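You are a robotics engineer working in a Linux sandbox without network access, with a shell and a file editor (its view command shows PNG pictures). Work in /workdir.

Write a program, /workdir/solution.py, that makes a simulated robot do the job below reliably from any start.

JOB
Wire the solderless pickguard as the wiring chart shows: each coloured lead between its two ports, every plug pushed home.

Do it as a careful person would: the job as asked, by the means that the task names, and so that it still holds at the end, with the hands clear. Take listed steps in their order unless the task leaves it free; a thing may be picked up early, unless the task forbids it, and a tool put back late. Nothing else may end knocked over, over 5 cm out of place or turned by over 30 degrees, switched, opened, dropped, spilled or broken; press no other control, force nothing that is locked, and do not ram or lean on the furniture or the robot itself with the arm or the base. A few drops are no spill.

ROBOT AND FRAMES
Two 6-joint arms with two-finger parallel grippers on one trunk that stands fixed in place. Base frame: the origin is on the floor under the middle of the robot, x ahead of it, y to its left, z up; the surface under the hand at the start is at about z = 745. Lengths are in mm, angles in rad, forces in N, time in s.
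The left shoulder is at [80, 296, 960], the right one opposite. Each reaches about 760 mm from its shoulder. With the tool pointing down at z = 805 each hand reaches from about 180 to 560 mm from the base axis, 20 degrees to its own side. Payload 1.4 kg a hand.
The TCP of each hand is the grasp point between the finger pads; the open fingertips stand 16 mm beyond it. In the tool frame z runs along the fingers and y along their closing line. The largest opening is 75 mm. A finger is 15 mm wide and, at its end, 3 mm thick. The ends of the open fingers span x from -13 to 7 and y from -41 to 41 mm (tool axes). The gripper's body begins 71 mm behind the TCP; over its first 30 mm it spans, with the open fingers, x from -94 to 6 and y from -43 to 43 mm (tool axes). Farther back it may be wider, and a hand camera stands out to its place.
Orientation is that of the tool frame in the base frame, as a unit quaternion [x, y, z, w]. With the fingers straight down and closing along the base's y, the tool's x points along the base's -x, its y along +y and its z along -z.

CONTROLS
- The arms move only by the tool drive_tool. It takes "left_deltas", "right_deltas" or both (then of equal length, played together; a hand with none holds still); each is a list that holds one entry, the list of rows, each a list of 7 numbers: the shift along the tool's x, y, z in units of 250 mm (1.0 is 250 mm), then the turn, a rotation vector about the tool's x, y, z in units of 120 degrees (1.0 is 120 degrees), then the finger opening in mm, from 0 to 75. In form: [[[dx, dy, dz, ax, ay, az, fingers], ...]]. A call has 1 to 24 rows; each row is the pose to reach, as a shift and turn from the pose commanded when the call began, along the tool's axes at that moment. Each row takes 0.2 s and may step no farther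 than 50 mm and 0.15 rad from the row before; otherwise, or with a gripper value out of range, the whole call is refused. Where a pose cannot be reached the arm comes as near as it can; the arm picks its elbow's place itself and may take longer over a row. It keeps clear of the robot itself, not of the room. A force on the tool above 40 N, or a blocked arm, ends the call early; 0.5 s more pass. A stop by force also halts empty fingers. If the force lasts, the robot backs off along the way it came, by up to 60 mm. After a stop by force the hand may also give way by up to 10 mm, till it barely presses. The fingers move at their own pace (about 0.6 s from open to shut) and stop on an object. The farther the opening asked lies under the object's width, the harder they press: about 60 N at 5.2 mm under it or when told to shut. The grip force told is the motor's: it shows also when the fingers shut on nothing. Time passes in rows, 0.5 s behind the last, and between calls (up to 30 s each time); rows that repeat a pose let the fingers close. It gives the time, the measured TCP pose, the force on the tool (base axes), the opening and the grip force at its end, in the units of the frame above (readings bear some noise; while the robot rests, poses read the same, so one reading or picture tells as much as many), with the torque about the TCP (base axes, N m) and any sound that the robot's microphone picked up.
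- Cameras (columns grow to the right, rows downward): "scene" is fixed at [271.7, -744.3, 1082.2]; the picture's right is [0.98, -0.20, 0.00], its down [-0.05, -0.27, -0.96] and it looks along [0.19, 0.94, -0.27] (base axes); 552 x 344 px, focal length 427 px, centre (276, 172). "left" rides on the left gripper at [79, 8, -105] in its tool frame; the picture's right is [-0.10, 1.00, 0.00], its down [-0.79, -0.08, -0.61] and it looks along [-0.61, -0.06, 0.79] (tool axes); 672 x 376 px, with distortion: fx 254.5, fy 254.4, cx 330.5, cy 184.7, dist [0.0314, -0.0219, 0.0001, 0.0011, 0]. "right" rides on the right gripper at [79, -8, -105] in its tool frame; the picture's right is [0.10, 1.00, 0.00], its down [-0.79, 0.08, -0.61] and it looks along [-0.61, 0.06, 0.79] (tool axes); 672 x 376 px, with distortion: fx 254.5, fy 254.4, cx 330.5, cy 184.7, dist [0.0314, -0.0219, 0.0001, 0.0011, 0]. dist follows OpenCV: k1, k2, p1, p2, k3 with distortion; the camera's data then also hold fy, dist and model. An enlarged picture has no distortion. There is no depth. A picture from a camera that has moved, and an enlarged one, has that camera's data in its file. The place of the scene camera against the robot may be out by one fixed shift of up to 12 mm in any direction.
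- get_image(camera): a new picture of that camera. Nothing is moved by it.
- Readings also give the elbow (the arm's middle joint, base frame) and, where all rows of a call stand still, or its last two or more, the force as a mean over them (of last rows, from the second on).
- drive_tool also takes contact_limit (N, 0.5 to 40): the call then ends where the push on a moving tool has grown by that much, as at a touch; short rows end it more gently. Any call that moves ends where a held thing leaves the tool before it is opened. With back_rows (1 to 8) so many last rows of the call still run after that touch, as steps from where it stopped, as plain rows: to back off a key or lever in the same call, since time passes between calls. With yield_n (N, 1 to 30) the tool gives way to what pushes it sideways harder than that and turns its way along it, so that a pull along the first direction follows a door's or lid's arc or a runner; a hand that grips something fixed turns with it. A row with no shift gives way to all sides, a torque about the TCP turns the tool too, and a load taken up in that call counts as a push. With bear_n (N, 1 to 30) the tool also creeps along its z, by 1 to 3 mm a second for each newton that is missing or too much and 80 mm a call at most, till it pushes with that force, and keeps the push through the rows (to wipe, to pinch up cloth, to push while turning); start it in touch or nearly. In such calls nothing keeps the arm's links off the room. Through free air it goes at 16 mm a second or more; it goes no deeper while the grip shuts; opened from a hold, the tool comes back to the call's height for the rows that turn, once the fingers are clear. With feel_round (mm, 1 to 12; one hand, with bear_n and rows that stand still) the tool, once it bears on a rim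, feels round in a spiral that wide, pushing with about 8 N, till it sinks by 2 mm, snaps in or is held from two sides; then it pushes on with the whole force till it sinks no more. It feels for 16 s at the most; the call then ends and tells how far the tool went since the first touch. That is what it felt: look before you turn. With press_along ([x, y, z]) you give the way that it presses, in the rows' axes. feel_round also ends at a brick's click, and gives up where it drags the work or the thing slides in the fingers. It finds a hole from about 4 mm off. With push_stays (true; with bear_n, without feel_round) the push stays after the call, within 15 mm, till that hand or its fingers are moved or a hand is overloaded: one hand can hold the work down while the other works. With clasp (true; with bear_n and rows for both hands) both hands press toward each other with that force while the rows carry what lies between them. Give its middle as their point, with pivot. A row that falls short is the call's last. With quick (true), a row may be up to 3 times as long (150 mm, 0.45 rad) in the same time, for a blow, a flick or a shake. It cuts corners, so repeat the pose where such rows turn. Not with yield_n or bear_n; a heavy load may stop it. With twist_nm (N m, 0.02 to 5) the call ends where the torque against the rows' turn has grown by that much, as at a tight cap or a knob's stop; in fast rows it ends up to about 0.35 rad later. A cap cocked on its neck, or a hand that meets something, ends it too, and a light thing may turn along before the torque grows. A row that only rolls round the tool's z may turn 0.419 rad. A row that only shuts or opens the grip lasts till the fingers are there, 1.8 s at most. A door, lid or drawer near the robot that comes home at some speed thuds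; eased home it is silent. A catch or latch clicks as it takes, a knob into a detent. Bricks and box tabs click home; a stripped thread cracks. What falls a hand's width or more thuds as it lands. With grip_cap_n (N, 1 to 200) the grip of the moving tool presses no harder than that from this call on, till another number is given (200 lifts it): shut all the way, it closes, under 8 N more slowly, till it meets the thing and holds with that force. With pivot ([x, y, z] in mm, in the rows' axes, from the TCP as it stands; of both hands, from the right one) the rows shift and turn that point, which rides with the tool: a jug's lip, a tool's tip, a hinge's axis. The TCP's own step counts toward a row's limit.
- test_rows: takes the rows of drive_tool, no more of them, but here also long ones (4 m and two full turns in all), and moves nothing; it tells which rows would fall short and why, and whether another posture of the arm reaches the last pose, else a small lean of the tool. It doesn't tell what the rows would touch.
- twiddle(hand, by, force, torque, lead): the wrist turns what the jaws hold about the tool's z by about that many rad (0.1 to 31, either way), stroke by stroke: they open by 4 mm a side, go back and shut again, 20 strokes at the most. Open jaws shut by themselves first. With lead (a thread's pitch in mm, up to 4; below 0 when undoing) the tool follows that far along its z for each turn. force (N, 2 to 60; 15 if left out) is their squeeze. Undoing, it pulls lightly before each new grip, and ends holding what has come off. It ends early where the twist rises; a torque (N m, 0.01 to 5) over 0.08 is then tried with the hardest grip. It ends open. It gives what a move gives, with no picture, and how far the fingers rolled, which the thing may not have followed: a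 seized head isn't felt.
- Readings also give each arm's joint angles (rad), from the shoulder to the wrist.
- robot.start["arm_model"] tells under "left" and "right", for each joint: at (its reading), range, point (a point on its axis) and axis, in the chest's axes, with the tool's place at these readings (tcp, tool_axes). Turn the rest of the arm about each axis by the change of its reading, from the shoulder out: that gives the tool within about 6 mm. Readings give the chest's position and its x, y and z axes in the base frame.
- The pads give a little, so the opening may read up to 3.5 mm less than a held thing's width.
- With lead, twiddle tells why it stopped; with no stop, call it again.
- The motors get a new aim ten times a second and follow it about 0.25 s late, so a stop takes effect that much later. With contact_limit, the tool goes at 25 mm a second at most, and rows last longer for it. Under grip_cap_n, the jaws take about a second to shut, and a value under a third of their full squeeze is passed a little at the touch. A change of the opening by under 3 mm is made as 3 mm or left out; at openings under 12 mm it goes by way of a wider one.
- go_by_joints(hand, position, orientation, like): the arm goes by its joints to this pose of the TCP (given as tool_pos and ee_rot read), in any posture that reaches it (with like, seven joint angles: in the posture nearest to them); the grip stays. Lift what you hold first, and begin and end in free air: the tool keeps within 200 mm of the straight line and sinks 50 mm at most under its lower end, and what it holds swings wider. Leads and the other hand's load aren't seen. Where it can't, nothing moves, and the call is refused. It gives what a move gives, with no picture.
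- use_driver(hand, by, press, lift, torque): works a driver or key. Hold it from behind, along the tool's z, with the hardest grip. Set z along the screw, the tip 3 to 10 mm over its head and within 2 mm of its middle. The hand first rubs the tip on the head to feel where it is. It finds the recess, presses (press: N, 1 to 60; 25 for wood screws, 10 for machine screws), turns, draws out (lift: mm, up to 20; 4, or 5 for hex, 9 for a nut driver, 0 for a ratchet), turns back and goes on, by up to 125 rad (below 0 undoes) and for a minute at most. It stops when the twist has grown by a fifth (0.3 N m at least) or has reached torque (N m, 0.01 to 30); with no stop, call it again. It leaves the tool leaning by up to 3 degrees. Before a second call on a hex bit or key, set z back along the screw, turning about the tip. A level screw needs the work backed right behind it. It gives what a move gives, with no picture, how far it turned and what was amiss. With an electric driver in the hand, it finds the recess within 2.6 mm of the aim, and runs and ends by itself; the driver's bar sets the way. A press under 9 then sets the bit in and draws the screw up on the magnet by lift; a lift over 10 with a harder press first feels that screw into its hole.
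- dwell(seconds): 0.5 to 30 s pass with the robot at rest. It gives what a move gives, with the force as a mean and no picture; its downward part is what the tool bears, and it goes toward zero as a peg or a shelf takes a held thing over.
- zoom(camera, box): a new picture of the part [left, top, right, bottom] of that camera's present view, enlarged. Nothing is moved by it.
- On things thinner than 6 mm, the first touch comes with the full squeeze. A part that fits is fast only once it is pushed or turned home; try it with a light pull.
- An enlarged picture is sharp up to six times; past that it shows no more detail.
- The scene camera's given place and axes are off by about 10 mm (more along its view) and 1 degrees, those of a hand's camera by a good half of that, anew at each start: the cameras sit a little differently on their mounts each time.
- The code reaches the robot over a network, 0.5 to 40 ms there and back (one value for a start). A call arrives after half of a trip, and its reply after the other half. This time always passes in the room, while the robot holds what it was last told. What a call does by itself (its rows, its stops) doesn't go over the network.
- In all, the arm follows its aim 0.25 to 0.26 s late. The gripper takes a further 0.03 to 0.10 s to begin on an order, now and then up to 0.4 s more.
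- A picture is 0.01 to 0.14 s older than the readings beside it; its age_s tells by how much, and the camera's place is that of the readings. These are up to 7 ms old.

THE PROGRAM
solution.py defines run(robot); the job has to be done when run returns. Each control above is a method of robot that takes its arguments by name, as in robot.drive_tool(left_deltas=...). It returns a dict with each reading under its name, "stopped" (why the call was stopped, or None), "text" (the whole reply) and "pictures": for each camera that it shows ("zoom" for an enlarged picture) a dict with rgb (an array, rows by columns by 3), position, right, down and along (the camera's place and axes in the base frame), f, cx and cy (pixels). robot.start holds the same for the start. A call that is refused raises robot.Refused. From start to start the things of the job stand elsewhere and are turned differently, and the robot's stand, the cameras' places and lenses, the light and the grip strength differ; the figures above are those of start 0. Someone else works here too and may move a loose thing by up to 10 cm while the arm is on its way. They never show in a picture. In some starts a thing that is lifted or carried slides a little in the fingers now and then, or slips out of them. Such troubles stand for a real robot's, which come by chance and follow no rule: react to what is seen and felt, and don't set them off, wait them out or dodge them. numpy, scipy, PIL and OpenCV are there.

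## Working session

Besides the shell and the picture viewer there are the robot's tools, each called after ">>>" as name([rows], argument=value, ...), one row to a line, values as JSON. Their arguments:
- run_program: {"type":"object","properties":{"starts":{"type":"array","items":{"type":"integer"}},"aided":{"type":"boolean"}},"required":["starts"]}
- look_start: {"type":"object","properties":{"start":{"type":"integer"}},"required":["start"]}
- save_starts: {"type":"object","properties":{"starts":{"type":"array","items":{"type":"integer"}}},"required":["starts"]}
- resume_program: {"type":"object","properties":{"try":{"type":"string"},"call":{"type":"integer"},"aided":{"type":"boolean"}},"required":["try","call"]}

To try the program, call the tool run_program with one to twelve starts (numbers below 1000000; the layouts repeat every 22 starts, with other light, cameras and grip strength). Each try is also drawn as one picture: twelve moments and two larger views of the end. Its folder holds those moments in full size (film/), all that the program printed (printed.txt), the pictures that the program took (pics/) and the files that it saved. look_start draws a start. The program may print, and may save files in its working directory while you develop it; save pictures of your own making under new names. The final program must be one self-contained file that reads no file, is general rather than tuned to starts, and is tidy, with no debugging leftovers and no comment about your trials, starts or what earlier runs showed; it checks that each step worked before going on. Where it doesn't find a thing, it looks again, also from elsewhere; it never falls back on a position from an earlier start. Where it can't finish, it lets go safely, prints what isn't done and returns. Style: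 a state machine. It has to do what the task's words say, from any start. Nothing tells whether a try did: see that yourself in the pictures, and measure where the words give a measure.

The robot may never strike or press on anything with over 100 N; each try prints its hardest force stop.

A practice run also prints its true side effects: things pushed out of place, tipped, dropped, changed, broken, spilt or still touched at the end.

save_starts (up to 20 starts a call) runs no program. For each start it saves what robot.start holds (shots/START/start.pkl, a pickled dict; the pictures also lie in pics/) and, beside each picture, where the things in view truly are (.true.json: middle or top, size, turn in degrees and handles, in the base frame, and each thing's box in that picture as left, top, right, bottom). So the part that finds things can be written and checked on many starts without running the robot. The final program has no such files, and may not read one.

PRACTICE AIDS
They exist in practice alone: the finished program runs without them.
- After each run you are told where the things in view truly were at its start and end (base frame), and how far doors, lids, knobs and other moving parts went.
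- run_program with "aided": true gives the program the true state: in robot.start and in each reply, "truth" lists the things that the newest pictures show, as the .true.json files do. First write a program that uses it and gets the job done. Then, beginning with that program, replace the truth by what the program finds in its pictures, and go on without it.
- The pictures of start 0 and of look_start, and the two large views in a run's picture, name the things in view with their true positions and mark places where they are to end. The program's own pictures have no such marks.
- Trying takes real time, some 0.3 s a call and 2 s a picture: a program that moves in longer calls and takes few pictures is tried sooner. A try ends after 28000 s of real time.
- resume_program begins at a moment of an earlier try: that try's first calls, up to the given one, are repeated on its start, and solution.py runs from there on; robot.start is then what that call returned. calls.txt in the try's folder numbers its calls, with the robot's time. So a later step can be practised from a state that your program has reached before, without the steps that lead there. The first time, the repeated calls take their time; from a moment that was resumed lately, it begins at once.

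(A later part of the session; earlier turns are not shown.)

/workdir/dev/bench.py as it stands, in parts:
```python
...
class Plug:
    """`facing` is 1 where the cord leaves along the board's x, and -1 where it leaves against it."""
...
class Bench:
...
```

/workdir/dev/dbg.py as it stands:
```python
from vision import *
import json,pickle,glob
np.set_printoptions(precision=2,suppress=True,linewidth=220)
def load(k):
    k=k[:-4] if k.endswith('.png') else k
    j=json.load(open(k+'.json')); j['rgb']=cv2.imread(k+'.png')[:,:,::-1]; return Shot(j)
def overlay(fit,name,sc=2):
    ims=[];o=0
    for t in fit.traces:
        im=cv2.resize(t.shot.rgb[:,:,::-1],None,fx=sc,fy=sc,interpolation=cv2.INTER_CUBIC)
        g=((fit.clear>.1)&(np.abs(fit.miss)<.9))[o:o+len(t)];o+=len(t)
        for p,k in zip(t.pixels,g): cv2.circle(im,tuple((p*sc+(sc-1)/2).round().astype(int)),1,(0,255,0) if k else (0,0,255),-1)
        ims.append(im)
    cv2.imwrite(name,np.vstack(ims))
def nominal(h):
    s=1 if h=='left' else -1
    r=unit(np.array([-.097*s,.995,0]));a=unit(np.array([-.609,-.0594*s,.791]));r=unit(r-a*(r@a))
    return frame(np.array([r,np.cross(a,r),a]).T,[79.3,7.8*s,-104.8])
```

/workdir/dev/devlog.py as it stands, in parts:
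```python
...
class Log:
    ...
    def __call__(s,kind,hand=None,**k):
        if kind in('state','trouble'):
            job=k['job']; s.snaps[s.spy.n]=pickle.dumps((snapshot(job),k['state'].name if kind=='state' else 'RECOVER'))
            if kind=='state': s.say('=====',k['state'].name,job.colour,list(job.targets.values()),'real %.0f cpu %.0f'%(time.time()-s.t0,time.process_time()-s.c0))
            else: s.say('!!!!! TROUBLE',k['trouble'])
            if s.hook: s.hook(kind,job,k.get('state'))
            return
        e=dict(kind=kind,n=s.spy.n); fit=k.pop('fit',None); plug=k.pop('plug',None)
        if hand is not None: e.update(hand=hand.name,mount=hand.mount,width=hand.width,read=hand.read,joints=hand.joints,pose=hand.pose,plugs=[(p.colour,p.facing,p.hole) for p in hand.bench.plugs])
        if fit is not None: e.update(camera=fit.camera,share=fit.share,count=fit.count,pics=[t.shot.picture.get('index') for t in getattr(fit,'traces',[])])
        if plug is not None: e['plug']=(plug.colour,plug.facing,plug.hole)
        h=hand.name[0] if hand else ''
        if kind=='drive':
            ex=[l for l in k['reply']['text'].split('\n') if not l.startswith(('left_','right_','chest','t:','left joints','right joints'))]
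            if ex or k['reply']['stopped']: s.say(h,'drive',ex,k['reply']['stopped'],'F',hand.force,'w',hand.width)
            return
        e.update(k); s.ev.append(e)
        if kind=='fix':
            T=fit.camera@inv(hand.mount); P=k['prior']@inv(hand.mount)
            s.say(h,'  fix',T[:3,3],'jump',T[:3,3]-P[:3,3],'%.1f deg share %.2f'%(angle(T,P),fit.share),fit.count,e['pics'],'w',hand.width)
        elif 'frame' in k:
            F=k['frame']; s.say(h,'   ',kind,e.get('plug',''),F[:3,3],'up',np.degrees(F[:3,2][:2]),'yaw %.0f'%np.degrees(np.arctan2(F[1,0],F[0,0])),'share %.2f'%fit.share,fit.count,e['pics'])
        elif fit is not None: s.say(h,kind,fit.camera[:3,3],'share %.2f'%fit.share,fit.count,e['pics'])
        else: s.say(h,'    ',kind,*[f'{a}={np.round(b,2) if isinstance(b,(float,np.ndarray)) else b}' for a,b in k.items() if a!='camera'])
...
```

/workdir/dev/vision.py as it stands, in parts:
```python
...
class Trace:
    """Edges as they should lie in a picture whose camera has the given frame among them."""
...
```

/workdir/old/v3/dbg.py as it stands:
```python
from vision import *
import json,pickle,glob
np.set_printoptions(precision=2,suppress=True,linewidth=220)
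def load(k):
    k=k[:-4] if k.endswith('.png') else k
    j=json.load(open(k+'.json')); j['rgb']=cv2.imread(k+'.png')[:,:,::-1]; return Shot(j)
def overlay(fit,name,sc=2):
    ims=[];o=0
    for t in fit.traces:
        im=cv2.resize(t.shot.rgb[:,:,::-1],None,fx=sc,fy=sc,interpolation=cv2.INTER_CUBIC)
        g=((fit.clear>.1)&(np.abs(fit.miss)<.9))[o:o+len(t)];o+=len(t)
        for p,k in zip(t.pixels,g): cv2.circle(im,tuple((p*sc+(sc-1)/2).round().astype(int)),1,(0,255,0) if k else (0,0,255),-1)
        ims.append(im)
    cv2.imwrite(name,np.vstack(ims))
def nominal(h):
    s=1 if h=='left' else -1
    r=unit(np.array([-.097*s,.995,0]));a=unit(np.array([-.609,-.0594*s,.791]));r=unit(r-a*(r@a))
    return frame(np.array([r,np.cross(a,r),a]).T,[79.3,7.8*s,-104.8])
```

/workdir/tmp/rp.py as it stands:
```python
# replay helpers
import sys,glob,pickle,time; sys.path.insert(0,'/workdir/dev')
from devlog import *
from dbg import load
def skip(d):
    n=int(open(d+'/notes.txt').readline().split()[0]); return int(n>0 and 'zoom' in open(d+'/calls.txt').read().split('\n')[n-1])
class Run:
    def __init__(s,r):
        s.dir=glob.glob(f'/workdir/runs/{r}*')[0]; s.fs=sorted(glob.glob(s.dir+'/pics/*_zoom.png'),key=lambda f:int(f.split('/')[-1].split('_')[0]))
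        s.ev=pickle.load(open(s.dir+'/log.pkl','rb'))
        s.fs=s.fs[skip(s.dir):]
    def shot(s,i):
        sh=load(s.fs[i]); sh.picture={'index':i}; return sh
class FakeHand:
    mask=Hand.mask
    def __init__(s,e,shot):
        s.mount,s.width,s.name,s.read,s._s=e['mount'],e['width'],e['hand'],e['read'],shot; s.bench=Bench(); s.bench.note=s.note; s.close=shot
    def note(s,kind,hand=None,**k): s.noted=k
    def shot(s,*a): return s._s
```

```bash
cd /workdir; cat > tmp/s.sh <<'E'
# s.sh run_start from to : notes between call numbers
awk -v a=$2 -v b=$3 '$1>=a && $1<=b' /workdir/runs/$1/notes.txt | cut -c1-${4:-190}
E
chmod +x tmp/s.sh; for s in 0 1 3 4 5 6 7 13 14 15 17 19; do echo "#### $s"; grep -E "TROUBLE|END" runs/024_start$s/notes.txt | cut -c1-90 | head -8; grep -E " push " runs/024_start$s/notes.txt | awk '{printf "%s%s%s ", $1,$3,($NF=="snapped=True"?"+":"-")}'; echo; done
```

```text
#### 0
472 t602.3 !!!!! TROUBLE the right hand was stopped: stopped in row 20 (right hand): the f
509 t644.2 !!!!! TROUBLE the right camera does not face the board
514 t647.7 !!!!! TROUBLE the right camera does not face the board
519 t651.2 !!!!! TROUBLE the right camera does not face the board
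524 t654.6 !!!!! TROUBLE the right camera does not face the board
529 t658.1 !!!!! TROUBLE the right camera does not face the board
722 t895.8 !!!!! TROUBLE the green plug does not go into TREBLE IN
723 t895.8 END real 1809 cpu 51
48l+ 65r+ 94l+ 139r+ 154l+ 202r+ 217l+ 269l- 282l- 291l+ 309r- 318r+ 365l+ 380r- 388r+ 432l+ 455r- 492r- 503r- 576l+ 591r- 606r- 621r- 636r- 654r- 669r- 684r- 702r- 717r- 
#### 1
283 t282.6 !!!!! TROUBLE the black plug does not go into TREBLE IN
309 t318.7 !!!!! TROUBLE the black plug is not seen hanging from its cord
318 t327.9 !!!!! TROUBLE the black plug is not seen hanging from its cord
328 t335.4 !!!!! TROUBLE the black plug is not seen hanging from its cord
338 t343.2 !!!!! TROUBLE the black plug is not seen hanging from its cord
348 t350.9 !!!!! TROUBLE the black plug is not seen hanging from its cord
356 t360.9 !!!!! TROUBLE the right hand was stopped: stopped in row 17 (right hand): the f
357 t360.9 END real 964 cpu 19
48r- 57r+ 86l- 110l- 134l- 158l- 182l- 206l- 230l- 254l- 278l- 
#### 3
511 t655.6 !!!!! TROUBLE the right camera does not face the board
516 t659.3 !!!!! TROUBLE the right camera does not recognise the board
547 t702.6 !!!!! TROUBLE the right camera does not recognise the board
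552 t706.7 !!!!! TROUBLE the right camera does not recognise the board
557 t710.8 !!!!! TROUBLE the right camera does not recognise the board
562 t714.9 !!!!! TROUBLE the right camera does not recognise the board
742 t910.7 END real 1806 cpu 54
46l- 54l+ 72r+ 103l- 112l- 120l+ 163l+ 178r+ 205l+ 248r+ 264l+ 312r+ 328l+ 363r+ 408l+ 423r+ 468l+ 485r- 494r- 509r- 533r- 545r- 608l+ 625r+ 667l+ 685r+ 
#### 4
26 t31.9 !!!!! TROUBLE the black plug is not seen hanging from its cord
272 t316.9 !!!!! TROUBLE the orange plug is not seen hanging from its cord
291 t340.8 !!!!! TROUBLE the orange plug is not seen hanging from its cord
416 t488.4 !!!!! TROUBLE the orange plug does not go into VOLUME TONE
427 t507.7 !!!!! TROUBLE the orange plug is not seen hanging from its cord
436 t521.9 !!!!! TROUBLE the orange plug is not seen hanging from its cord
445 t536.4 !!!!! TROUBLE the orange plug is not seen hanging from its cord
446 t536.4 END real 1241 cpu 30
58r+ 87l- 111l- 135l- 159l- 180l- 208r+ 240r+ 330r- 340r- 350r- 360r- 370r- 380r- 390r- 401r- 411r- 
#### 5
161 t205.0 !!!!! TROUBLE the right hand was stopped: stopped in row 19 (right hand): the f
843 t1020.5 END real 1963 cpu 55
48r+ 65l+ 92r+ 118r+ 177r+ 192l+ 219r+ 268r+ 297l- 320l- 341l- 362l- 381l- 394l- 402l+ 429r+ 486l- 499l- 510l- 523l- 531l+ 546r+ 590r+ 607l+ 649r+ 666l+ 717r+ 736l- 744l+ 791l+ 808r+ 
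#### 6
194 t234.2 !!!!! TROUBLE the red plug is not seen hanging from its cord
203 t248.3 !!!!! TROUBLE the red plug is not seen hanging from its cord
212 t262.4 !!!!! TROUBLE the red plug is not seen hanging from its cord
221 t276.4 !!!!! TROUBLE the red plug is not seen hanging from its cord
230 t290.4 !!!!! TROUBLE the red plug is not seen hanging from its cord
239 t304.6 !!!!! TROUBLE the red plug is not seen hanging from its cord
517 t665.6 !!!!! TROUBLE the left hand was stopped: stopped in row 1 (left hand): the forc
518 t665.6 END real 1401 cpu 41
52l+ 69r+ 96l+ 146r+ 161l+ 289l+ 307r+ 350l+ 365r+ 412l+ 428r+ 483l- 498l- 
#### 7
302 t387.1 !!!!! TROUBLE the left camera does not recognise the board
368 t451.0 !!!!! TROUBLE the left camera does not recognise the board
377 t460.6 !!!!! TROUBLE the left camera does not recognise the board
395 t480.4 !!!!! TROUBLE the left camera does not recognise the board
407 t491.3 !!!!! TROUBLE the left camera does not recognise the board
521 t629.5 !!!!! TROUBLE the orange plug is not seen hanging from its cord
529 t640.0 !!!!! TROUBLE the left hand was stopped: stopped in row 9 (left hand): the arm 
530 t640.0 END real 1463 cpu 53
50l+ 65r+ 93l+ 134l+ 152r+ 181l+ 229r+ 247l+ 293r+ 329l- 353l- 431l- 447l- 461l+ 493r+ 
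#### 13
345 t441.7 END real 1084 cpu 24
51r- 66l+ 108r+ 123l+ 169r+ 186l+ 236l- 247l+ 262r+ 305l+ 320r+ 
#### 14
148 t181.8 !!!!! TROUBLE the right hand was stopped: stopped in row 7 (right hand): the fo
169 t208.2 !!!!! TROUBLE the right hand was stopped: stopped in row 17 (right hand): the f
222 t268.5 !!!!! TROUBLE the right hand was stopped: stopped in row 7 (right hand): the fo
243 t295.1 !!!!! TROUBLE the right hand was stopped: stopped in row 19 (right hand): the f
264 t319.4 !!!!! TROUBLE the right hand was stopped: stopped in row 11 (right hand): the f
285 t346.6 !!!!! TROUBLE the right hand was stopped: stopped in row 20 (right hand): the f
612 t732.0 !!!!! TROUBLE the left camera does not recognise the board
613 t732.0 END real 1587 cpu 43
50r+ 68l+ 99r+ 134r- 197r- 211r- 335r+ 353l+ 380r+ 427r+ 456l- 480l- 504l- 528l- 552l- 576l- 600l- 
#### 15
586 t722.0 END real 1492 cpu 38
49r- 57r+ 76l+ 103r+ 150l+ 165r+ 219l+ 234r+ 275l+ 290r+ 334r+ 349l+ 398r- 406r+ 421l+ 470r+ 485l+ 533l- 541l+ 556r+ 
#### 17
79 t96.8 !!!!! TROUBLE the right hand was stopped: stopped in row 4 (right hand): the forc
85 t101.1 !!!!! TROUBLE the right hand was stopped: stopped in row 2 (right hand): the for
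91 t105.5 !!!!! TROUBLE the right hand was stopped: stopped in row 2 (right hand): the for
97 t109.9 !!!!! TROUBLE the right hand was stopped: stopped in row 2 (right hand): the for
103 t115.1 !!!!! TROUBLE the right hand was stopped: stopped in row 2 (right hand): the fo
109 t119.5 !!!!! TROUBLE the right hand was stopped: stopped in row 2 (right hand): the fo
435 t497.3 !!!!! TROUBLE the white plug is not seen hanging from its cord
436 t497.3 END real 1129 cpu 30
53l+ 68r- 158l+ 180r- 197r- 211r- 219r- 227r+ 273l+ 296r- 311r- 319r+ 364l+ 388r- 405r+ 
#### 19
594 t752.2 END real 1588 cpu 39
46l+ 61r+ 92l+ 135l+ 153r+ 184l+ 230r+ 245l+ 297l- 312r+ 357l+ 372r+ 415l+ 432r+ 473l+ 488r+ 534l- 545l+ 563r+ 
```

```bash
cd /workdir; tmp/s.sh 024_start0 436 512
```

```text
437 t560.4 ===== SEAT purple ['VOLUME OUT', 'JACK SIG'] real 1247 cpu 29
439 t563.1 r   fix [ -46.56 -158.9   114.18] jump [-0.11  0.72  0.74] 0.1 deg share 0.79 737 [186] w 10.6
441 t567.3 r   fix [   2.64 -102.67   87.  ] jump [ 0.03  0.28 -0.21] 0.2 deg share 0.73 813 [187] w 10.6
444 t569.3 r   fix [   6.64 -103.82   83.08] jump [-0.07  0.62 -0.04] 0.1 deg share 0.66 818 [188, 189] w 10.6
444 t569.3 r      slid? was=29.0 now=82.0 sh=0.49
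444 t569.3 r     held  [ 5.67 -0.22 22.04] up [-48.99   0.29] yaw 180 share 0.49 169 [189]
444 t569.3 r      line miss=[-3.94  2.17  0.19] F=[-0.2  0.5  0.8]
447 t571.8 r   fix [   4.8  -104.32   88.61] jump [-0.11 -0.17  0.48] 0.1 deg share 0.62 463 [190, 191] w 10.6
447 t571.8 r      slid? was=0.0 now=76.0 sh=0.46
447 t571.8 r     held  [ 4.65 -0.52 17.28] up [-48.32  -0.39] yaw 180 share 0.46 165 [191]
447 t571.8 r      line miss=[-4.79  0.9  11.52] F=[-0.6  0.1  0.3]
450 t574.1 r   fix [   8.72 -104.83   81.85] jump [ 0.16  0.11 -0.16] 0.2 deg share 0.63 400 [192, 193] w 10.6
450 t574.1 r      slid? was=5.0 now=37.0 sh=0.25
450 t574.1 r     held  [ 5.03 -0.52 17.49] up [-48.31  -0.4 ] yaw 180 share 0.03 165 [193]
450 t574.1 r      line miss=[-1.2   0.41  4.14] F=[-0.1  0.5  0.3]
455 t583.2 r      push depth=26 force=29.6 snapped=False
458 t584.9 r   fix [  11.79 -104.31   75.16] jump [ 0.27 -0.17 -0.37] 0.3 deg share 0.57 326 [194, 195] w 10.6
458 t584.9 r      slid? was=0.0 now=32.0 sh=0.19
458 t584.9 r     held  [ 5.03 -0.52 17.49] up [-48.31  -0.4 ] yaw 180 share 0.00 165 [195]
458 t584.9 r      sunk nose=[ 2.1   0.99 -2.42] F=[ 2.  1. -1.]
462 t589.6 r   fix [  32.77 -102.34   71.89] jump [-1.19  1.22  0.53] 0.4 deg share 0.69 293 [196, 197] w 10.6
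462 t589.6 r      slid? was=0.0 now=0.0 sh=0.0
462 t589.6 r     held  [20.66 -2.63 -9.97] up [-48.31  -0.4 ] yaw 180 share 0.00 126 [197]
462 t589.6 r      line miss=[-9.51  0.59 -3.38] F=[-5.6  1.9  4.3]
465 t592.2 r   fix [  33.33 -104.2    73.18] jump [0.08 0.12 0.02] 0.1 deg share 0.70 296 [198, 199] w 10.6
465 t592.2 r      slid? was=0.0 now=19.0 sh=0.13
465 t592.2 r     held  [20.66 -2.63 -9.97] up [-48.31  -0.4 ] yaw 180 share 0.00 126 [199]
465 t592.2 r      line miss=[-8.82 -1.21 -2.25] F=[-6.1  1.1  5.9]
468 t594.7 r   fix [  34.22 -104.8    74.64] jump [-0.19  0.08 -0.16] 0.1 deg share 0.65 293 [200, 201] w 10.6
468 t594.7 r      slid? was=26.0 now=27.0 sh=0.31
468 t594.7 r     held  [21.27 -2.96 -9.6 ] up [-48.31  -0.42] yaw 180 share 0.20 129 [201]
468 t594.7 r      line miss=[-8.   -2.24 -1.44] F=[-7.6  1.   5.8]
471 t597.2 r   fix [  34.41 -105.39   75.47] jump [-0.21  0.18  0.2 ] 0.1 deg share 0.71 287 [202, 203] w 10.6
471 t597.2 r      slid? was=30.0 now=38.0 sh=0.29
471 t597.2 r     held  [21.31 -2.76 -9.6 ] up [-48.3   -0.51] yaw 180 share 0.24 125 [203]
471 t597.2 r      line miss=[-7.77 -2.72 -0.69] F=[-7.5  0.2  7.2]
472 t602.3 r drive ['stops so far: 1, the hardest at 41 N', 'stopped in row 20 (right hand): the force on the tool passed its limit at 41 N (the readings are from after the stop); the comman
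472 t602.3 !!!!! TROUBLE the right hand was stopped: stopped in row 20 (right hand): the force on the tool passed its limit at 41 N (the readings are from after the stop); the commanded pose
473 t602.3 SCENE 204
473 t602.3 ===== RECOVER purple ['VOLUME OUT', 'JACK SIG'] real 1321 cpu 33
474 t603.5 l drive ['stops so far: 1, the hardest at 41 N'] None F [ 0.6 -0.5 -0.6] w 23.7
475 t604.6 l drive ['stops so far: 1, the hardest at 41 N'] None F [0.5 0.1 0.1] w 23.7
476 t605.7 r drive ['stops so far: 1, the hardest at 41 N'] None F [-5.  -0.8 15.9] w 10.6
476 t605.7 ===== SEAT purple ['VOLUME OUT', 'JACK SIG'] real 1324 cpu 33
477 t605.7 r   fix [  30.55 -100.16   65.57] jump [ 0.9  -0.85  0.57] 0.3 deg share 0.94 36 [205] w 10.6
478 t611.1 r drive ['stops so far: 1, the hardest at 41 N'] None F [-1.  -1.7  1.3] w 10.6
479 t611.1 r   fix [  69.45 -117.15   96.82] jump [ 1.84 -2.15 -0.58] 0.4 deg share 0.59 199 [206] w 10.6
480 t614.0 r drive ['stops so far: 1, the hardest at 41 N'] None F [ 0.8 -2.1  4.1] w 10.6
482 t614.0 r   fix [  66.66 -114.43   93.83] jump [-0.29 -1.04  0.6 ] 0.3 deg share 0.51 246 [207, 208] w 10.6
482 t614.0 r      slid? was=12.0 now=57.0 sh=0.35
482 t614.0 r     held  [21.3  -3.   -9.59] up [-48.3   -0.53] yaw 180 share 0.09 129 [208]
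482 t614.0 r      line miss=[ 26.99 -12.99  15.53] F=[ 0.8 -2.1  4.1]
483 t617.4 r drive ['heard: pop', 'stops so far: 1, the hardest at 41 N'] None F [0.5 0.1 0. ] w 10.6
485 t617.4 r   fix [ 50.18 -98.83  87.46] jump [-1.05  2.66 -0.22] 0.3 deg share 0.74 192 [209] w 10.6
485 t617.4 r      slid? was=0.0 now=11.0 sh=0.08
485 t617.4 r     held  [21.3  -3.   -9.59] up [-48.3   -0.53] yaw 180 share 0.00 129 [210]
485 t617.4 r      line miss=[9.29 4.45 9.91] F=[0.5 0.1 0. ]
486 t619.7 r drive ['stops so far: 1, the hardest at 41 N'] None F [-0.4 -0.7  1.1] w 10.6
488 t619.7 r   fix [  46.61 -102.12   85.12] jump [-0.08 -0.26 -0.04] 0.2 deg share 0.80 259 [211] w 10.6
488 t619.7 r      slid? was=3.0 now=9.0 sh=0.05
488 t619.7 r     held  [21.28 -3.   -9.59] up [-48.3   -0.53] yaw 180 share 0.02 129 [212]
488 t619.7 r      line miss=[5.36 0.99 7.96] F=[-0.4 -0.7  1.1]
489 t622.2 r drive ['stops so far: 1, the hardest at 41 N'] None F [0.8 0.3 0.7] w 10.6
491 t622.2 r   fix [  45.56 -101.28   83.69] jump [ 0.25  0.53 -0.03] 0.2 deg share 0.83 264 [213] w 10.6
491 t622.2 r      slid? was=9.0 now=17.0 sh=0.27
491 t622.2 r     held  [21.88 -3.29 -9.23] up [-48.32  -0.54] yaw 180 share 0.07 135 [214]
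491 t622.2 r      line miss=[4.11 1.57 6.  ] F=[0.8 0.3 0.7]
492 t627.1 r drive ['stops so far: 1, the hardest at 41 N'] None F [-5.6 -1.2 26.5] w 10.6
492 t627.1 r      push depth=14 force=25.8 snapped=False
493 t628.3 r drive ['stops so far: 1, the hardest at 41 N'] None F [0.3 0.3 3.5] w 10.6
495 t628.3 r   fix [ 44.48 -97.84  72.96] jump [-0.26 -0.04 -0.28] 0.3 deg share 0.85 259 [215] w 10.6
495 t628.3 r      slid? was=6.0 now=40.0 sh=0.24
495 t628.3 r     held  [21.73 -3.23 -9.33] up [-48.32  -0.54] yaw 180 share 0.05 125 [216]
495 t628.3 r      sunk nose=[ 2.88  4.19 -4.25] F=[0.3 0.3 3.5]
496 t630.0 r drive ['stops so far: 1, the hardest at 41 N'] None F [ 0.1  0.  -1.8] w 10.6
497 t631.9 r drive ['stops so far: 1, the hardest at 41 N'] None F [ 0.3 -0.4  0.8] w 10.6
499 t631.9 r   fix [  45.38 -102.74   82.45] jump [ 0.28 -0.41  0.52] 0.3 deg share 0.80 265 [217] w 10.6
499 t631.9 r      slid? was=3.0 now=2.0 sh=0.04
499 t631.9 r     held  [21.22 -3.24 -9.61] up [-48.31  -0.54] yaw 180 share 0.03 120 [218]
499 t631.9 r      line miss=[4.06 0.17 5.42] F=[ 0.3 -0.4  0.8]
500 t634.4 r drive ['stops so far: 1, the hardest at 41 N'] None F [-1.6 -1.3  1.5] w 10.6
502 t634.4 r   fix [  44.15 -102.78   81.49] jump [-0.36  0.07 -0.25] 0.1 deg share 0.74 282 [219, 220] w 10.6
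502 t634.4 r      slid? was=0.0 now=1.0 sh=0.01
502 t634.4 r     held  [21.22 -3.24 -9.61] up [-48.31  -0.54] yaw 180 share 0.00 120 [220]
502 t634.4 r      line miss=[ 2.75 -0.06  4.58] F=[-1.6 -1.3  1.5]
503 t639.3 r drive ['stops so far: 1, the hardest at 41 N'] None F [-5.7 -0.6 28.4] w 10.6
503 t639.3 r      push depth=14 force=26.9 snapped=False
504 t640.4 r drive ['stops so far: 1, the hardest at 41 N'] None F [0.4 1.2 3.7] w 10.6
506 t640.4 r   fix [ 44.1  -97.53  73.62] jump [ 0.37  0.49 -0.12] 0.2 deg share 0.84 243 [221] w 10.6
506 t640.4 r      slid? was=3.0 now=25.0 sh=0.18
506 t640.4 r     held  [21.   -3.17 -9.74] up [-48.3   -0.53] yaw 180 share 0.03 119 [222]
506 t640.4 r      sunk nose=[ 2.65  4.62 -2.87] F=[0.4 1.2 3.7]
507 t641.9 r drive ['stops so far: 1, the hardest at 41 N'] None F [ 0.9 -0.2 -1.9] w 10.6
508 t644.2 r drive ['stops so far: 1, the hardest at 41 N'] None F [-0.2 -0.1  1. ] w 10.6
509 t644.2 !!!!! TROUBLE the right camera does not face the board
510 t644.2 SCENE 224
510 t644.2 ===== RECOVER purple ['VOLUME OUT', 'JACK SIG'] real 1402 cpu 37
511 t645.4 l drive ['stops so far: 1, the hardest at 41 N'] None F [ 0.3 -0.4  1.2] w 23.7
512 t646.6 l drive ['stops so far: 1, the hardest at 41 N'] None F [ 0.7  0.8 -0.2] w 23.7
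```

```bash
cd /workdir; sed -i "s/'right joints'))\]/'right joints','stops so far'))]/" dev/devlog.py; sed -i 's/| cut -c1/| grep -v "drive \\[.stops so far[^,]*,[^,]*\\] None" | cut -c1/' tmp/s.sh; cd tmp; sed -i "s/n=int(open(d+'\/notes.txt').readline().split()\[0\])/n=int(open(d+'\/notes.txt').readline().split()[0])/" rp.py; ./s.sh 024_start0 395 436 | grep -v " fix"; python ov.py 024_start0 3 0.8 175 176 179 183 185 187 189 191 193
```

```text
398 t506.9 r     standing ('purple', 1, 'rack -80 -319') [ -80.67 -319.1    14.18] up [2.51 0.37] yaw -0 share 0.79 179 [169]
404 t512.1 r      slid? was=30.0 now=73.0 sh=0.47
404 t512.1 r     held  [ 4.96 -0.09 18.94] up [-43.43   0.26] yaw 180 share 0.47 154 [172]
404 t512.1 ===== LIFT purple ['VOLUME OUT', 'JACK SIG'] real 1172 cpu 27
406 t518.0 ===== CATCH purple ['VOLUME OUT', 'JACK SIG'] real 1179 cpu 27
407 t523.1 r drive ['right hand out of reach, approached as far as the arm can: row 23 (row 23: joint 6 at its end (1 is at the shoulder); short by 13.0 mm and 0.105 rad)'] None F [1.5 0.1 2
409 t526.8 l     hanging  [-0.15 10.24 96.19] up [ -8.3 -34.2] yaw 179 share 0.78 261 [173]
411 t529.4 l     hanging  [ 2.83  0.03 47.97] up [-11.49  -1.35] yaw -178 share 0.84 246 [174]
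413 t530.5 l     hanging  [ 7.15 -0.76 21.22] up [-12.2   -0.04] yaw -180 share 0.84 251 [175]
415 t532.5 l     hanging  [ 1.25 -0.65 22.05] up [-11.86   0.28] yaw -180 share 0.85 253 [176]
417 t533.9 l     held  [ 0.3  -0.07 21.55] up [-11.92   0.03] yaw 180 share 0.68 116 [177]
418 t537.8 ===== LOWER purple ['VOLUME OUT', 'JACK SIG'] real 1207 cpu 28
423 t542.7 ===== SEAT purple ['VOLUME OUT', 'JACK SIG'] real 1218 cpu 28
428 t546.1 l     held  [ 0.31 -0.07 21.52] up [-11.59   0.08] yaw 180 share 0.64 116 [183]
428 t546.1 l      line miss=[-0.02 -0.98  2.74] F=[-1.9  1.6 -1.4]
429 t548.5 l      line miss=[-0.11 -0.82  3.28]
430 t550.7 l      line miss=[-0.12  0.12  3.57]
432 t556.4 l drive ['heard: snap'] None F [-0.3 -0.1 14.7] w 10.9
432 t556.4 l      push depth=17 force=14.5 snapped=True
435 t557.5 l     held  [ 0.37 -0.8  21.55] up [-12.19  -0.02] yaw 180 share 0.57 115 [185]
435 t557.5 l      sunk nose=[ 0.13 -0.93 -7.  ] F=[ 1.4 -1.2  2.4]
```

View /workdir/tmp/m.png

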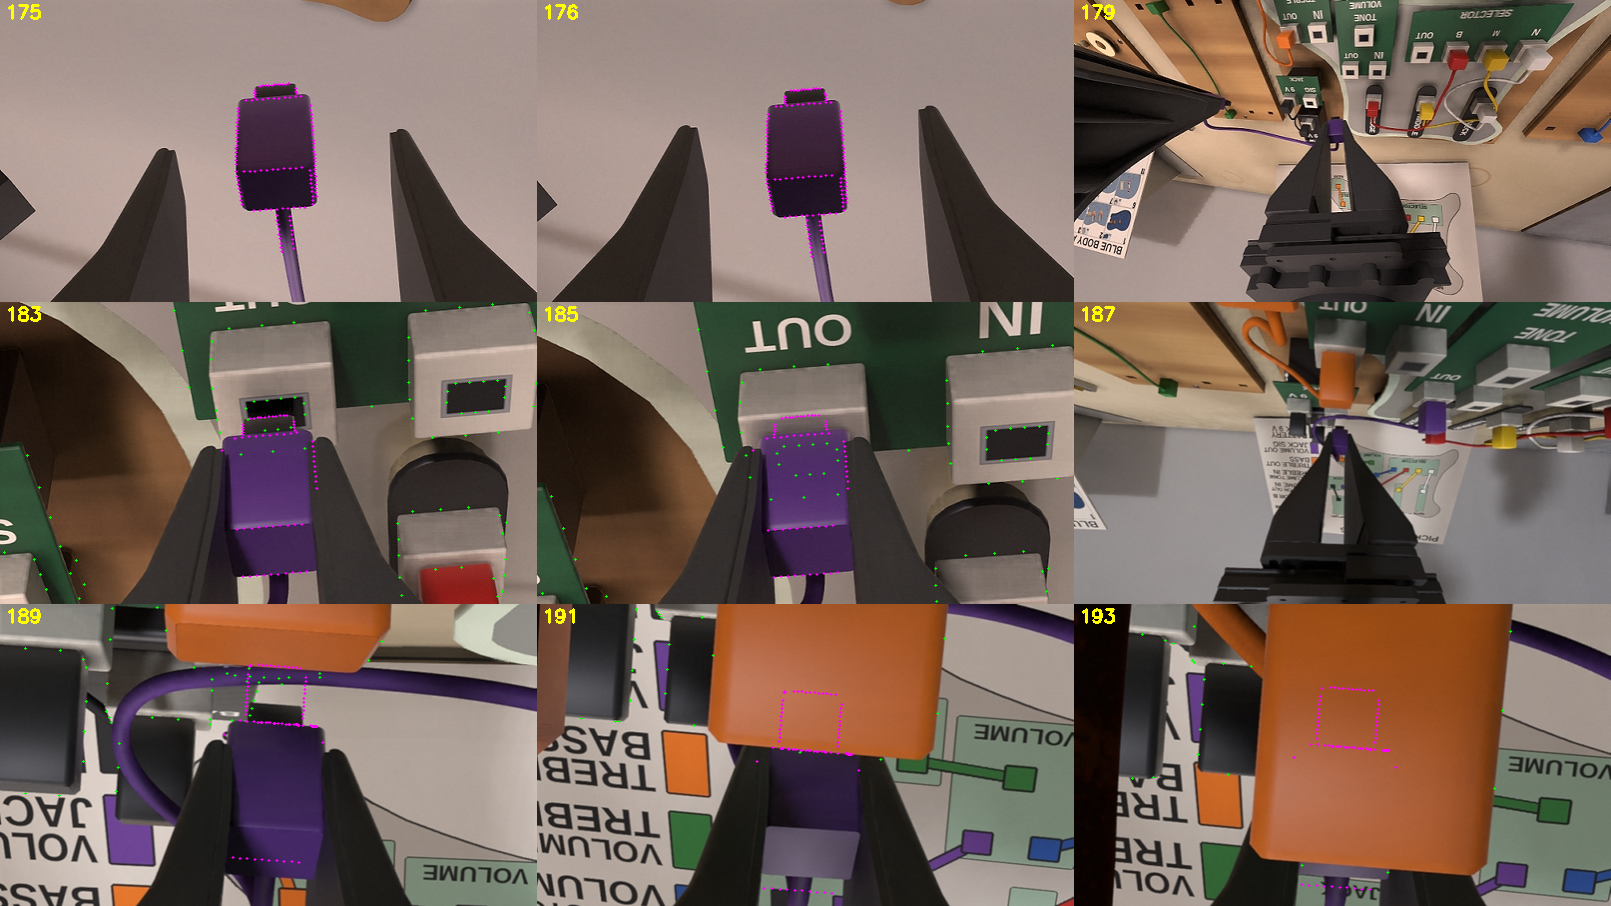

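```bash
cd /workdir; for s in 0 1 3 4 5 6 7 13 14 15 17 19; do echo "#### $s"; grep -A1 "slid?" runs/024_start$s/notes.txt | grep -v '^--' | paste - - | awk '{split($5,a,"=");split($6,b,"=");split($7,c,"="); if (c[2]>0.42 && b[2]>1.4*a[2]) print}' | sed 's/  */ /g' | cut -c1-150 | head -4; done
```

```text
#### 0
21 t17.1 l slid? was=47.0 now=76.0 sh=0.67	21 t17.1 l held [ 2.56 0.12 19.29] up [-11.44 0.13] yaw 180 share 0.67 114 [11]
142 t178.4 r slid? was=39.0 now=66.0 sh=0.66	142 t178.4 r held [ 1.58 0.12 22.78] up [3.85 0.08] yaw 180 share 0.66 100 [63]
391 t499.2 r slid? was=43.0 now=64.0 sh=0.62	391 t499.2 r held [ 5.87 -0.15 15.71] up [-5.62 0.16] yaw 180 share 0.62 104 [166]
404 t512.1 r slid? was=30.0 now=73.0 sh=0.47	404 t512.1 r held [ 4.96 -0.09 18.94] up [-43.43 0.26] yaw 180 share 0.47 154 [172]
#### 1
21 t16.2 r slid? was=28.0 now=68.0 sh=0.56	21 t16.2 r held [ 3.02 -0.48 22.26] up [-25.41 0.07] yaw 180 share 0.56 122 [11]
51 t59.5 r slid? was=31.0 now=66.0 sh=0.54	51 t59.5 r held [ 1.63 0.2 23.7 ] up [-14.73 0.3 ] yaw 180 share 0.54 123 [23]
#### 3
181 t223.8 r slid? was=44.0 now=63.0 sh=0.52	181 t223.8 r held [ 3.32 0.62 19.93] up [-11.02 0.09] yaw 180 share 0.52 121 [80]
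331 t422.0 l slid? was=44.0 now=63.0 sh=0.61	331 t422.0 l held [ 2.13 0.09 21.08] up [-11.09 0.11] yaw 180 share 0.61 104 [143]
420 t535.6 r slid? was=48.0 now=82.0 sh=0.66	420 t535.6 r held [ 1.3 0.11 20.89] up [-10.56 -0.01] yaw 180 share 0.66 124 [181]
426 t545.5 r slid? was=45.0 now=63.0 sh=0.53	426 t545.5 r held [-0.52 0.96 22.87] up [-9.69 0.08] yaw 180 share 0.53 118 [183]
#### 4
#### 5
95 t116.8 r slid? was=33.0 now=48.0 sh=0.47	95 t116.8 r held [ 1.41 0.22 21.88] up [-4.06 0.23] yaw 180 share 0.47 102 [44]
235 t294.3 r slid? was=40.0 now=77.0 sh=0.71	235 t294.3 r held [ 1.22 0.1 19.83] up [-10.51 -0.03] yaw -180 share 0.71 108 [106]
372 t449.4 l slid? was=45.0 now=78.0 sh=0.66	372 t449.4 l held [ 1.29 0.02 21.93] up [-21.58 0.56] yaw -179 share 0.66 118 [168]
405 t489.9 l slid? was=38.0 now=61.0 sh=0.64	405 t489.9 l held [ 0.8 -0.22 23.54] up [3.95 0.72] yaw -180 share 0.64 95 [180]
#### 6
189 t220.7 l slid? was=20.0 now=68.0 sh=0.6	189 t220.7 l held [ 6.28 -0.11 17.24] up [-8.24 0.04] yaw -0 share 0.60 113 [88]
368 t479.6 r slid? was=44.0 now=64.0 sh=0.54	368 t479.6 r held [-0.41 0.96 22.28] up [-9.87 0.1 ] yaw 180 share 0.54 119 [151]
431 t560.9 r slid? was=45.0 now=64.0 sh=0.52	431 t560.9 r held [ 1.86 0.16 23.01] up [-9.93 -0.06] yaw 180 share 0.52 123 [178]
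466 t603.7 l slid? was=43.0 now=83.0 sh=0.6	466 t603.7 l held [ 6.05 0.05 19.22] up [-31.22 0.11] yaw -180 share 0.60 139 [194]
#### 7
23 t19.4 l slid? was=31.0 now=81.0 sh=0.69	23 t19.4 l held [ 0.64 -0.01 19.6 ] up [-10.72 0.09] yaw 180 share 0.69 118 [12]
199 t251.5 l slid? was=30.0 now=82.0 sh=0.67	199 t251.5 l held [ 2.67 0.33 21.03] up [-25.65 -0.07] yaw -180 share 0.67 122 [89]
241 t308.5 l slid? was=55.0 now=85.0 sh=0.7	241 t308.5 l held [ 1.43 -0.04 20.59] up [-11.02 0.01] yaw -180 share 0.70 122 [108]
512 t610.6 r slid? was=35.0 now=82.0 sh=0.69	512 t610.6 r held [ 1.01 -0.38 21.57] up [-27.53 0.08] yaw 180 share 0.69 118 [230]
#### 13
139 t178.1 l slid? was=50.0 now=84.0 sh=0.66	139 t178.1 l held [ 4.18 0.41 18.8 ] up [-32.23 -0. ] yaw -180 share 0.66 128 [59]
181 t237.4 l slid? was=38.0 now=75.0 sh=0.66	181 t237.4 l held [ 1.02 0.02 20.3 ] up [-10.51 0.07] yaw 180 share 0.66 113 [77]
#### 14
71 t85.3 l slid? was=47.0 now=68.0 sh=0.55	71 t85.3 l held [ 1.61 -0.15 21.11] up [-10.47 0.28] yaw 179 share 0.55 123 [33]
119 t140.6 r slid? was=21.0 now=69.0 sh=0.54	119 t140.6 r held [ 7.21 -0.75 18.33] up [-30.08 0.03] yaw 180 share 0.54 128 [55]
137 t169.9 r slid? was=28.0 now=86.0 sh=0.51	137 t169.9 r held [14.06 -0.5 16.7 ] up [-51.23 0.02] yaw 180 share 0.51 169 [61]
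189 t229.6 r slid? was=41.0 now=65.0 sh=0.44	189 t229.6 r held [ 7.39 0.5 12.84] up [-45.16 0.14] yaw 180 share 0.44 149 [89]
#### 15
21 t16.5 r slid? was=28.0 now=76.0 sh=0.66	21 t16.5 r held [ 2.43 -0.31 23. ] up [-23.76 -0.01] yaw -180 share 0.66 116 [11]
52 t60.3 r slid? was=42.0 now=81.0 sh=0.79	52 t60.3 r held [ 3.51 0.22 19.42] up [-11.96 0.11] yaw -180 share 0.79 103 [24]
153 t186.3 l slid? was=45.0 now=63.0 sh=0.52	153 t186.3 l held [ 4.76 0.14 17.02] up [-19.2 0.12] yaw 180 share 0.52 122 [71]
544 t689.4 l slid? was=45.0 now=64.0 sh=0.55	544 t689.4 l held [-0.17 -0.89 21.13] up [-10.99 0.08] yaw 180 share 0.55 116 [241]
#### 17
21 t15.7 r slid? was=29.0 now=61.0 sh=0.48	21 t15.7 r held [ 4.41 -0.74 21.86] up [-32.11 0. ] yaw -180 share 0.48 126 [11]
71 t88.7 r slid? was=45.0 now=88.0 sh=0.65	71 t88.7 r held [ 3.38 0.08 22.95] up [-26.15 0.13] yaw 180 share 0.65 136 [30]
75 t92.2 r slid? was=30.0 now=74.0 sh=0.54	75 t92.2 r held [ 8.26 -0.63 16.23] up [-45.45 0.2 ] yaw -180 share 0.54 138 [32]
78 t95.3 r slid? was=50.0 now=79.0 sh=0.43	78 t95.3 r held [15.72 -1.34 5.78] up [-56.89 0.29] yaw -179 share 0.43 183 [34]
#### 19
448 t577.2 r slid? was=22.0 now=83.0 sh=0.78	448 t577.2 r held [ 1.65 -0. 19.81] up [-10.62 0.03] yaw 180 share 0.78 106 [194]
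507 t656.1 l slid? was=39.0 now=76.0 sh=0.6	507 t656.1 l held [ 3.19 0.07 22.33] up [-29.56 -0.27] yaw -180 share 0.60 126 [219]
531 t689.5 l slid? was=52.0 now=73.0 sh=0.61	531 t689.5 l held [ 2.31 0.03 23.13] up [-24.37 -0.08] yaw -180 share 0.61 120 [230]
541 t703.2 l slid? was=31.0 now=80.0 sh=0.76	541 t703.2 l held [ 1.71 0.01 21.76] up [-10.8 0.23] yaw 180 share 0.76 105 [234]
```

```bash
cd /workdir/tmp; cat > mo.py <<'E'
# mo.py cols scale overlay(0/1) run:idx[,idx..] ...   crop centre option via env CROP=x0,y0,x1,y1
import os
from rp import *
cols=int(sys.argv[1]); sc=float(sys.argv[2]); ov=int(sys.argv[3]); ims=[]
crop=[int(v) for v in os.environ.get('CROP','0,0,672,378').split(',')]
for a in sys.argv[4:]:
    r,ii=a.split(':'); R=Run(r if '_' in r else os.environ.get('RUN','024')+'_start'+r)
    for i in map(int,ii.split(',')):
        s=R.shot(i); k=sc*672/s.width; im=cv2.resize(s.rgb[:,:,::-1],(int(672*sc),int(378*sc)),interpolation=cv2.INTER_CUBIC if k>1 else cv2.INTER_AREA)
        g=float(os.environ.get('GAMMA',1)); im=(255*(im/255.)**g).astype(np.uint8)
        for e in R.ev if ov else []:
            if i in e.get('pics',[]) and 'camera' in e:
                fn={'held':held_plug,'standing':standing_plug,'hanging':hanging_plug,'loose':hanging_plug}.get(e['kind'])
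                if e['kind'] in('fix','lost') and ov>1:
                    b=Bench(); b.plugs=[Plug(*p) for p in e['plugs']]; fn=b.edges
                if fn:
                    t=Trace(s,fn(e['camera'][:3,3]),e['camera'])
                    for p in t.pixels[::2]: cv2.circle(im,tuple((p*k+(k-1)/2).round().astype(int)),1,(0,255,0) if e['kind'] in('fix','lost') else (255,0,255),-1)
        x0,y0,x1,y1=[int(v*sc) for v in crop]; im=im[y0:y1,x0:x1].copy()
        cv2.putText(im,f'{r[-7:]}:{i}',(5,18),0,.55,(0,255,255),2); ims.append(im)
while len(ims)%cols: ims.append(ims[0]*0)
cv2.imwrite('/workdir/tmp/m.png',np.vstack([np.hstack(ims[k:k+cols]) for k in range(0,len(ims),cols)]))
E
sed -i "s|s.dir=glob.glob(f'/workdir/runs/{r}\*')\[0\]|s.dir=(glob.glob(f'/workdir/runs/{r}')+glob.glob(f'/workdir/runs/{r}*'))[0]|" rp.py
CROP=216,40,456,378 python mo.py 6 1.1 1 0:11,63,172 1:11 7:12,89,108,230 13:59 14:55 17:11,30 19:194,219,230 6:88,194 15:11
```

```text
(no output)
```

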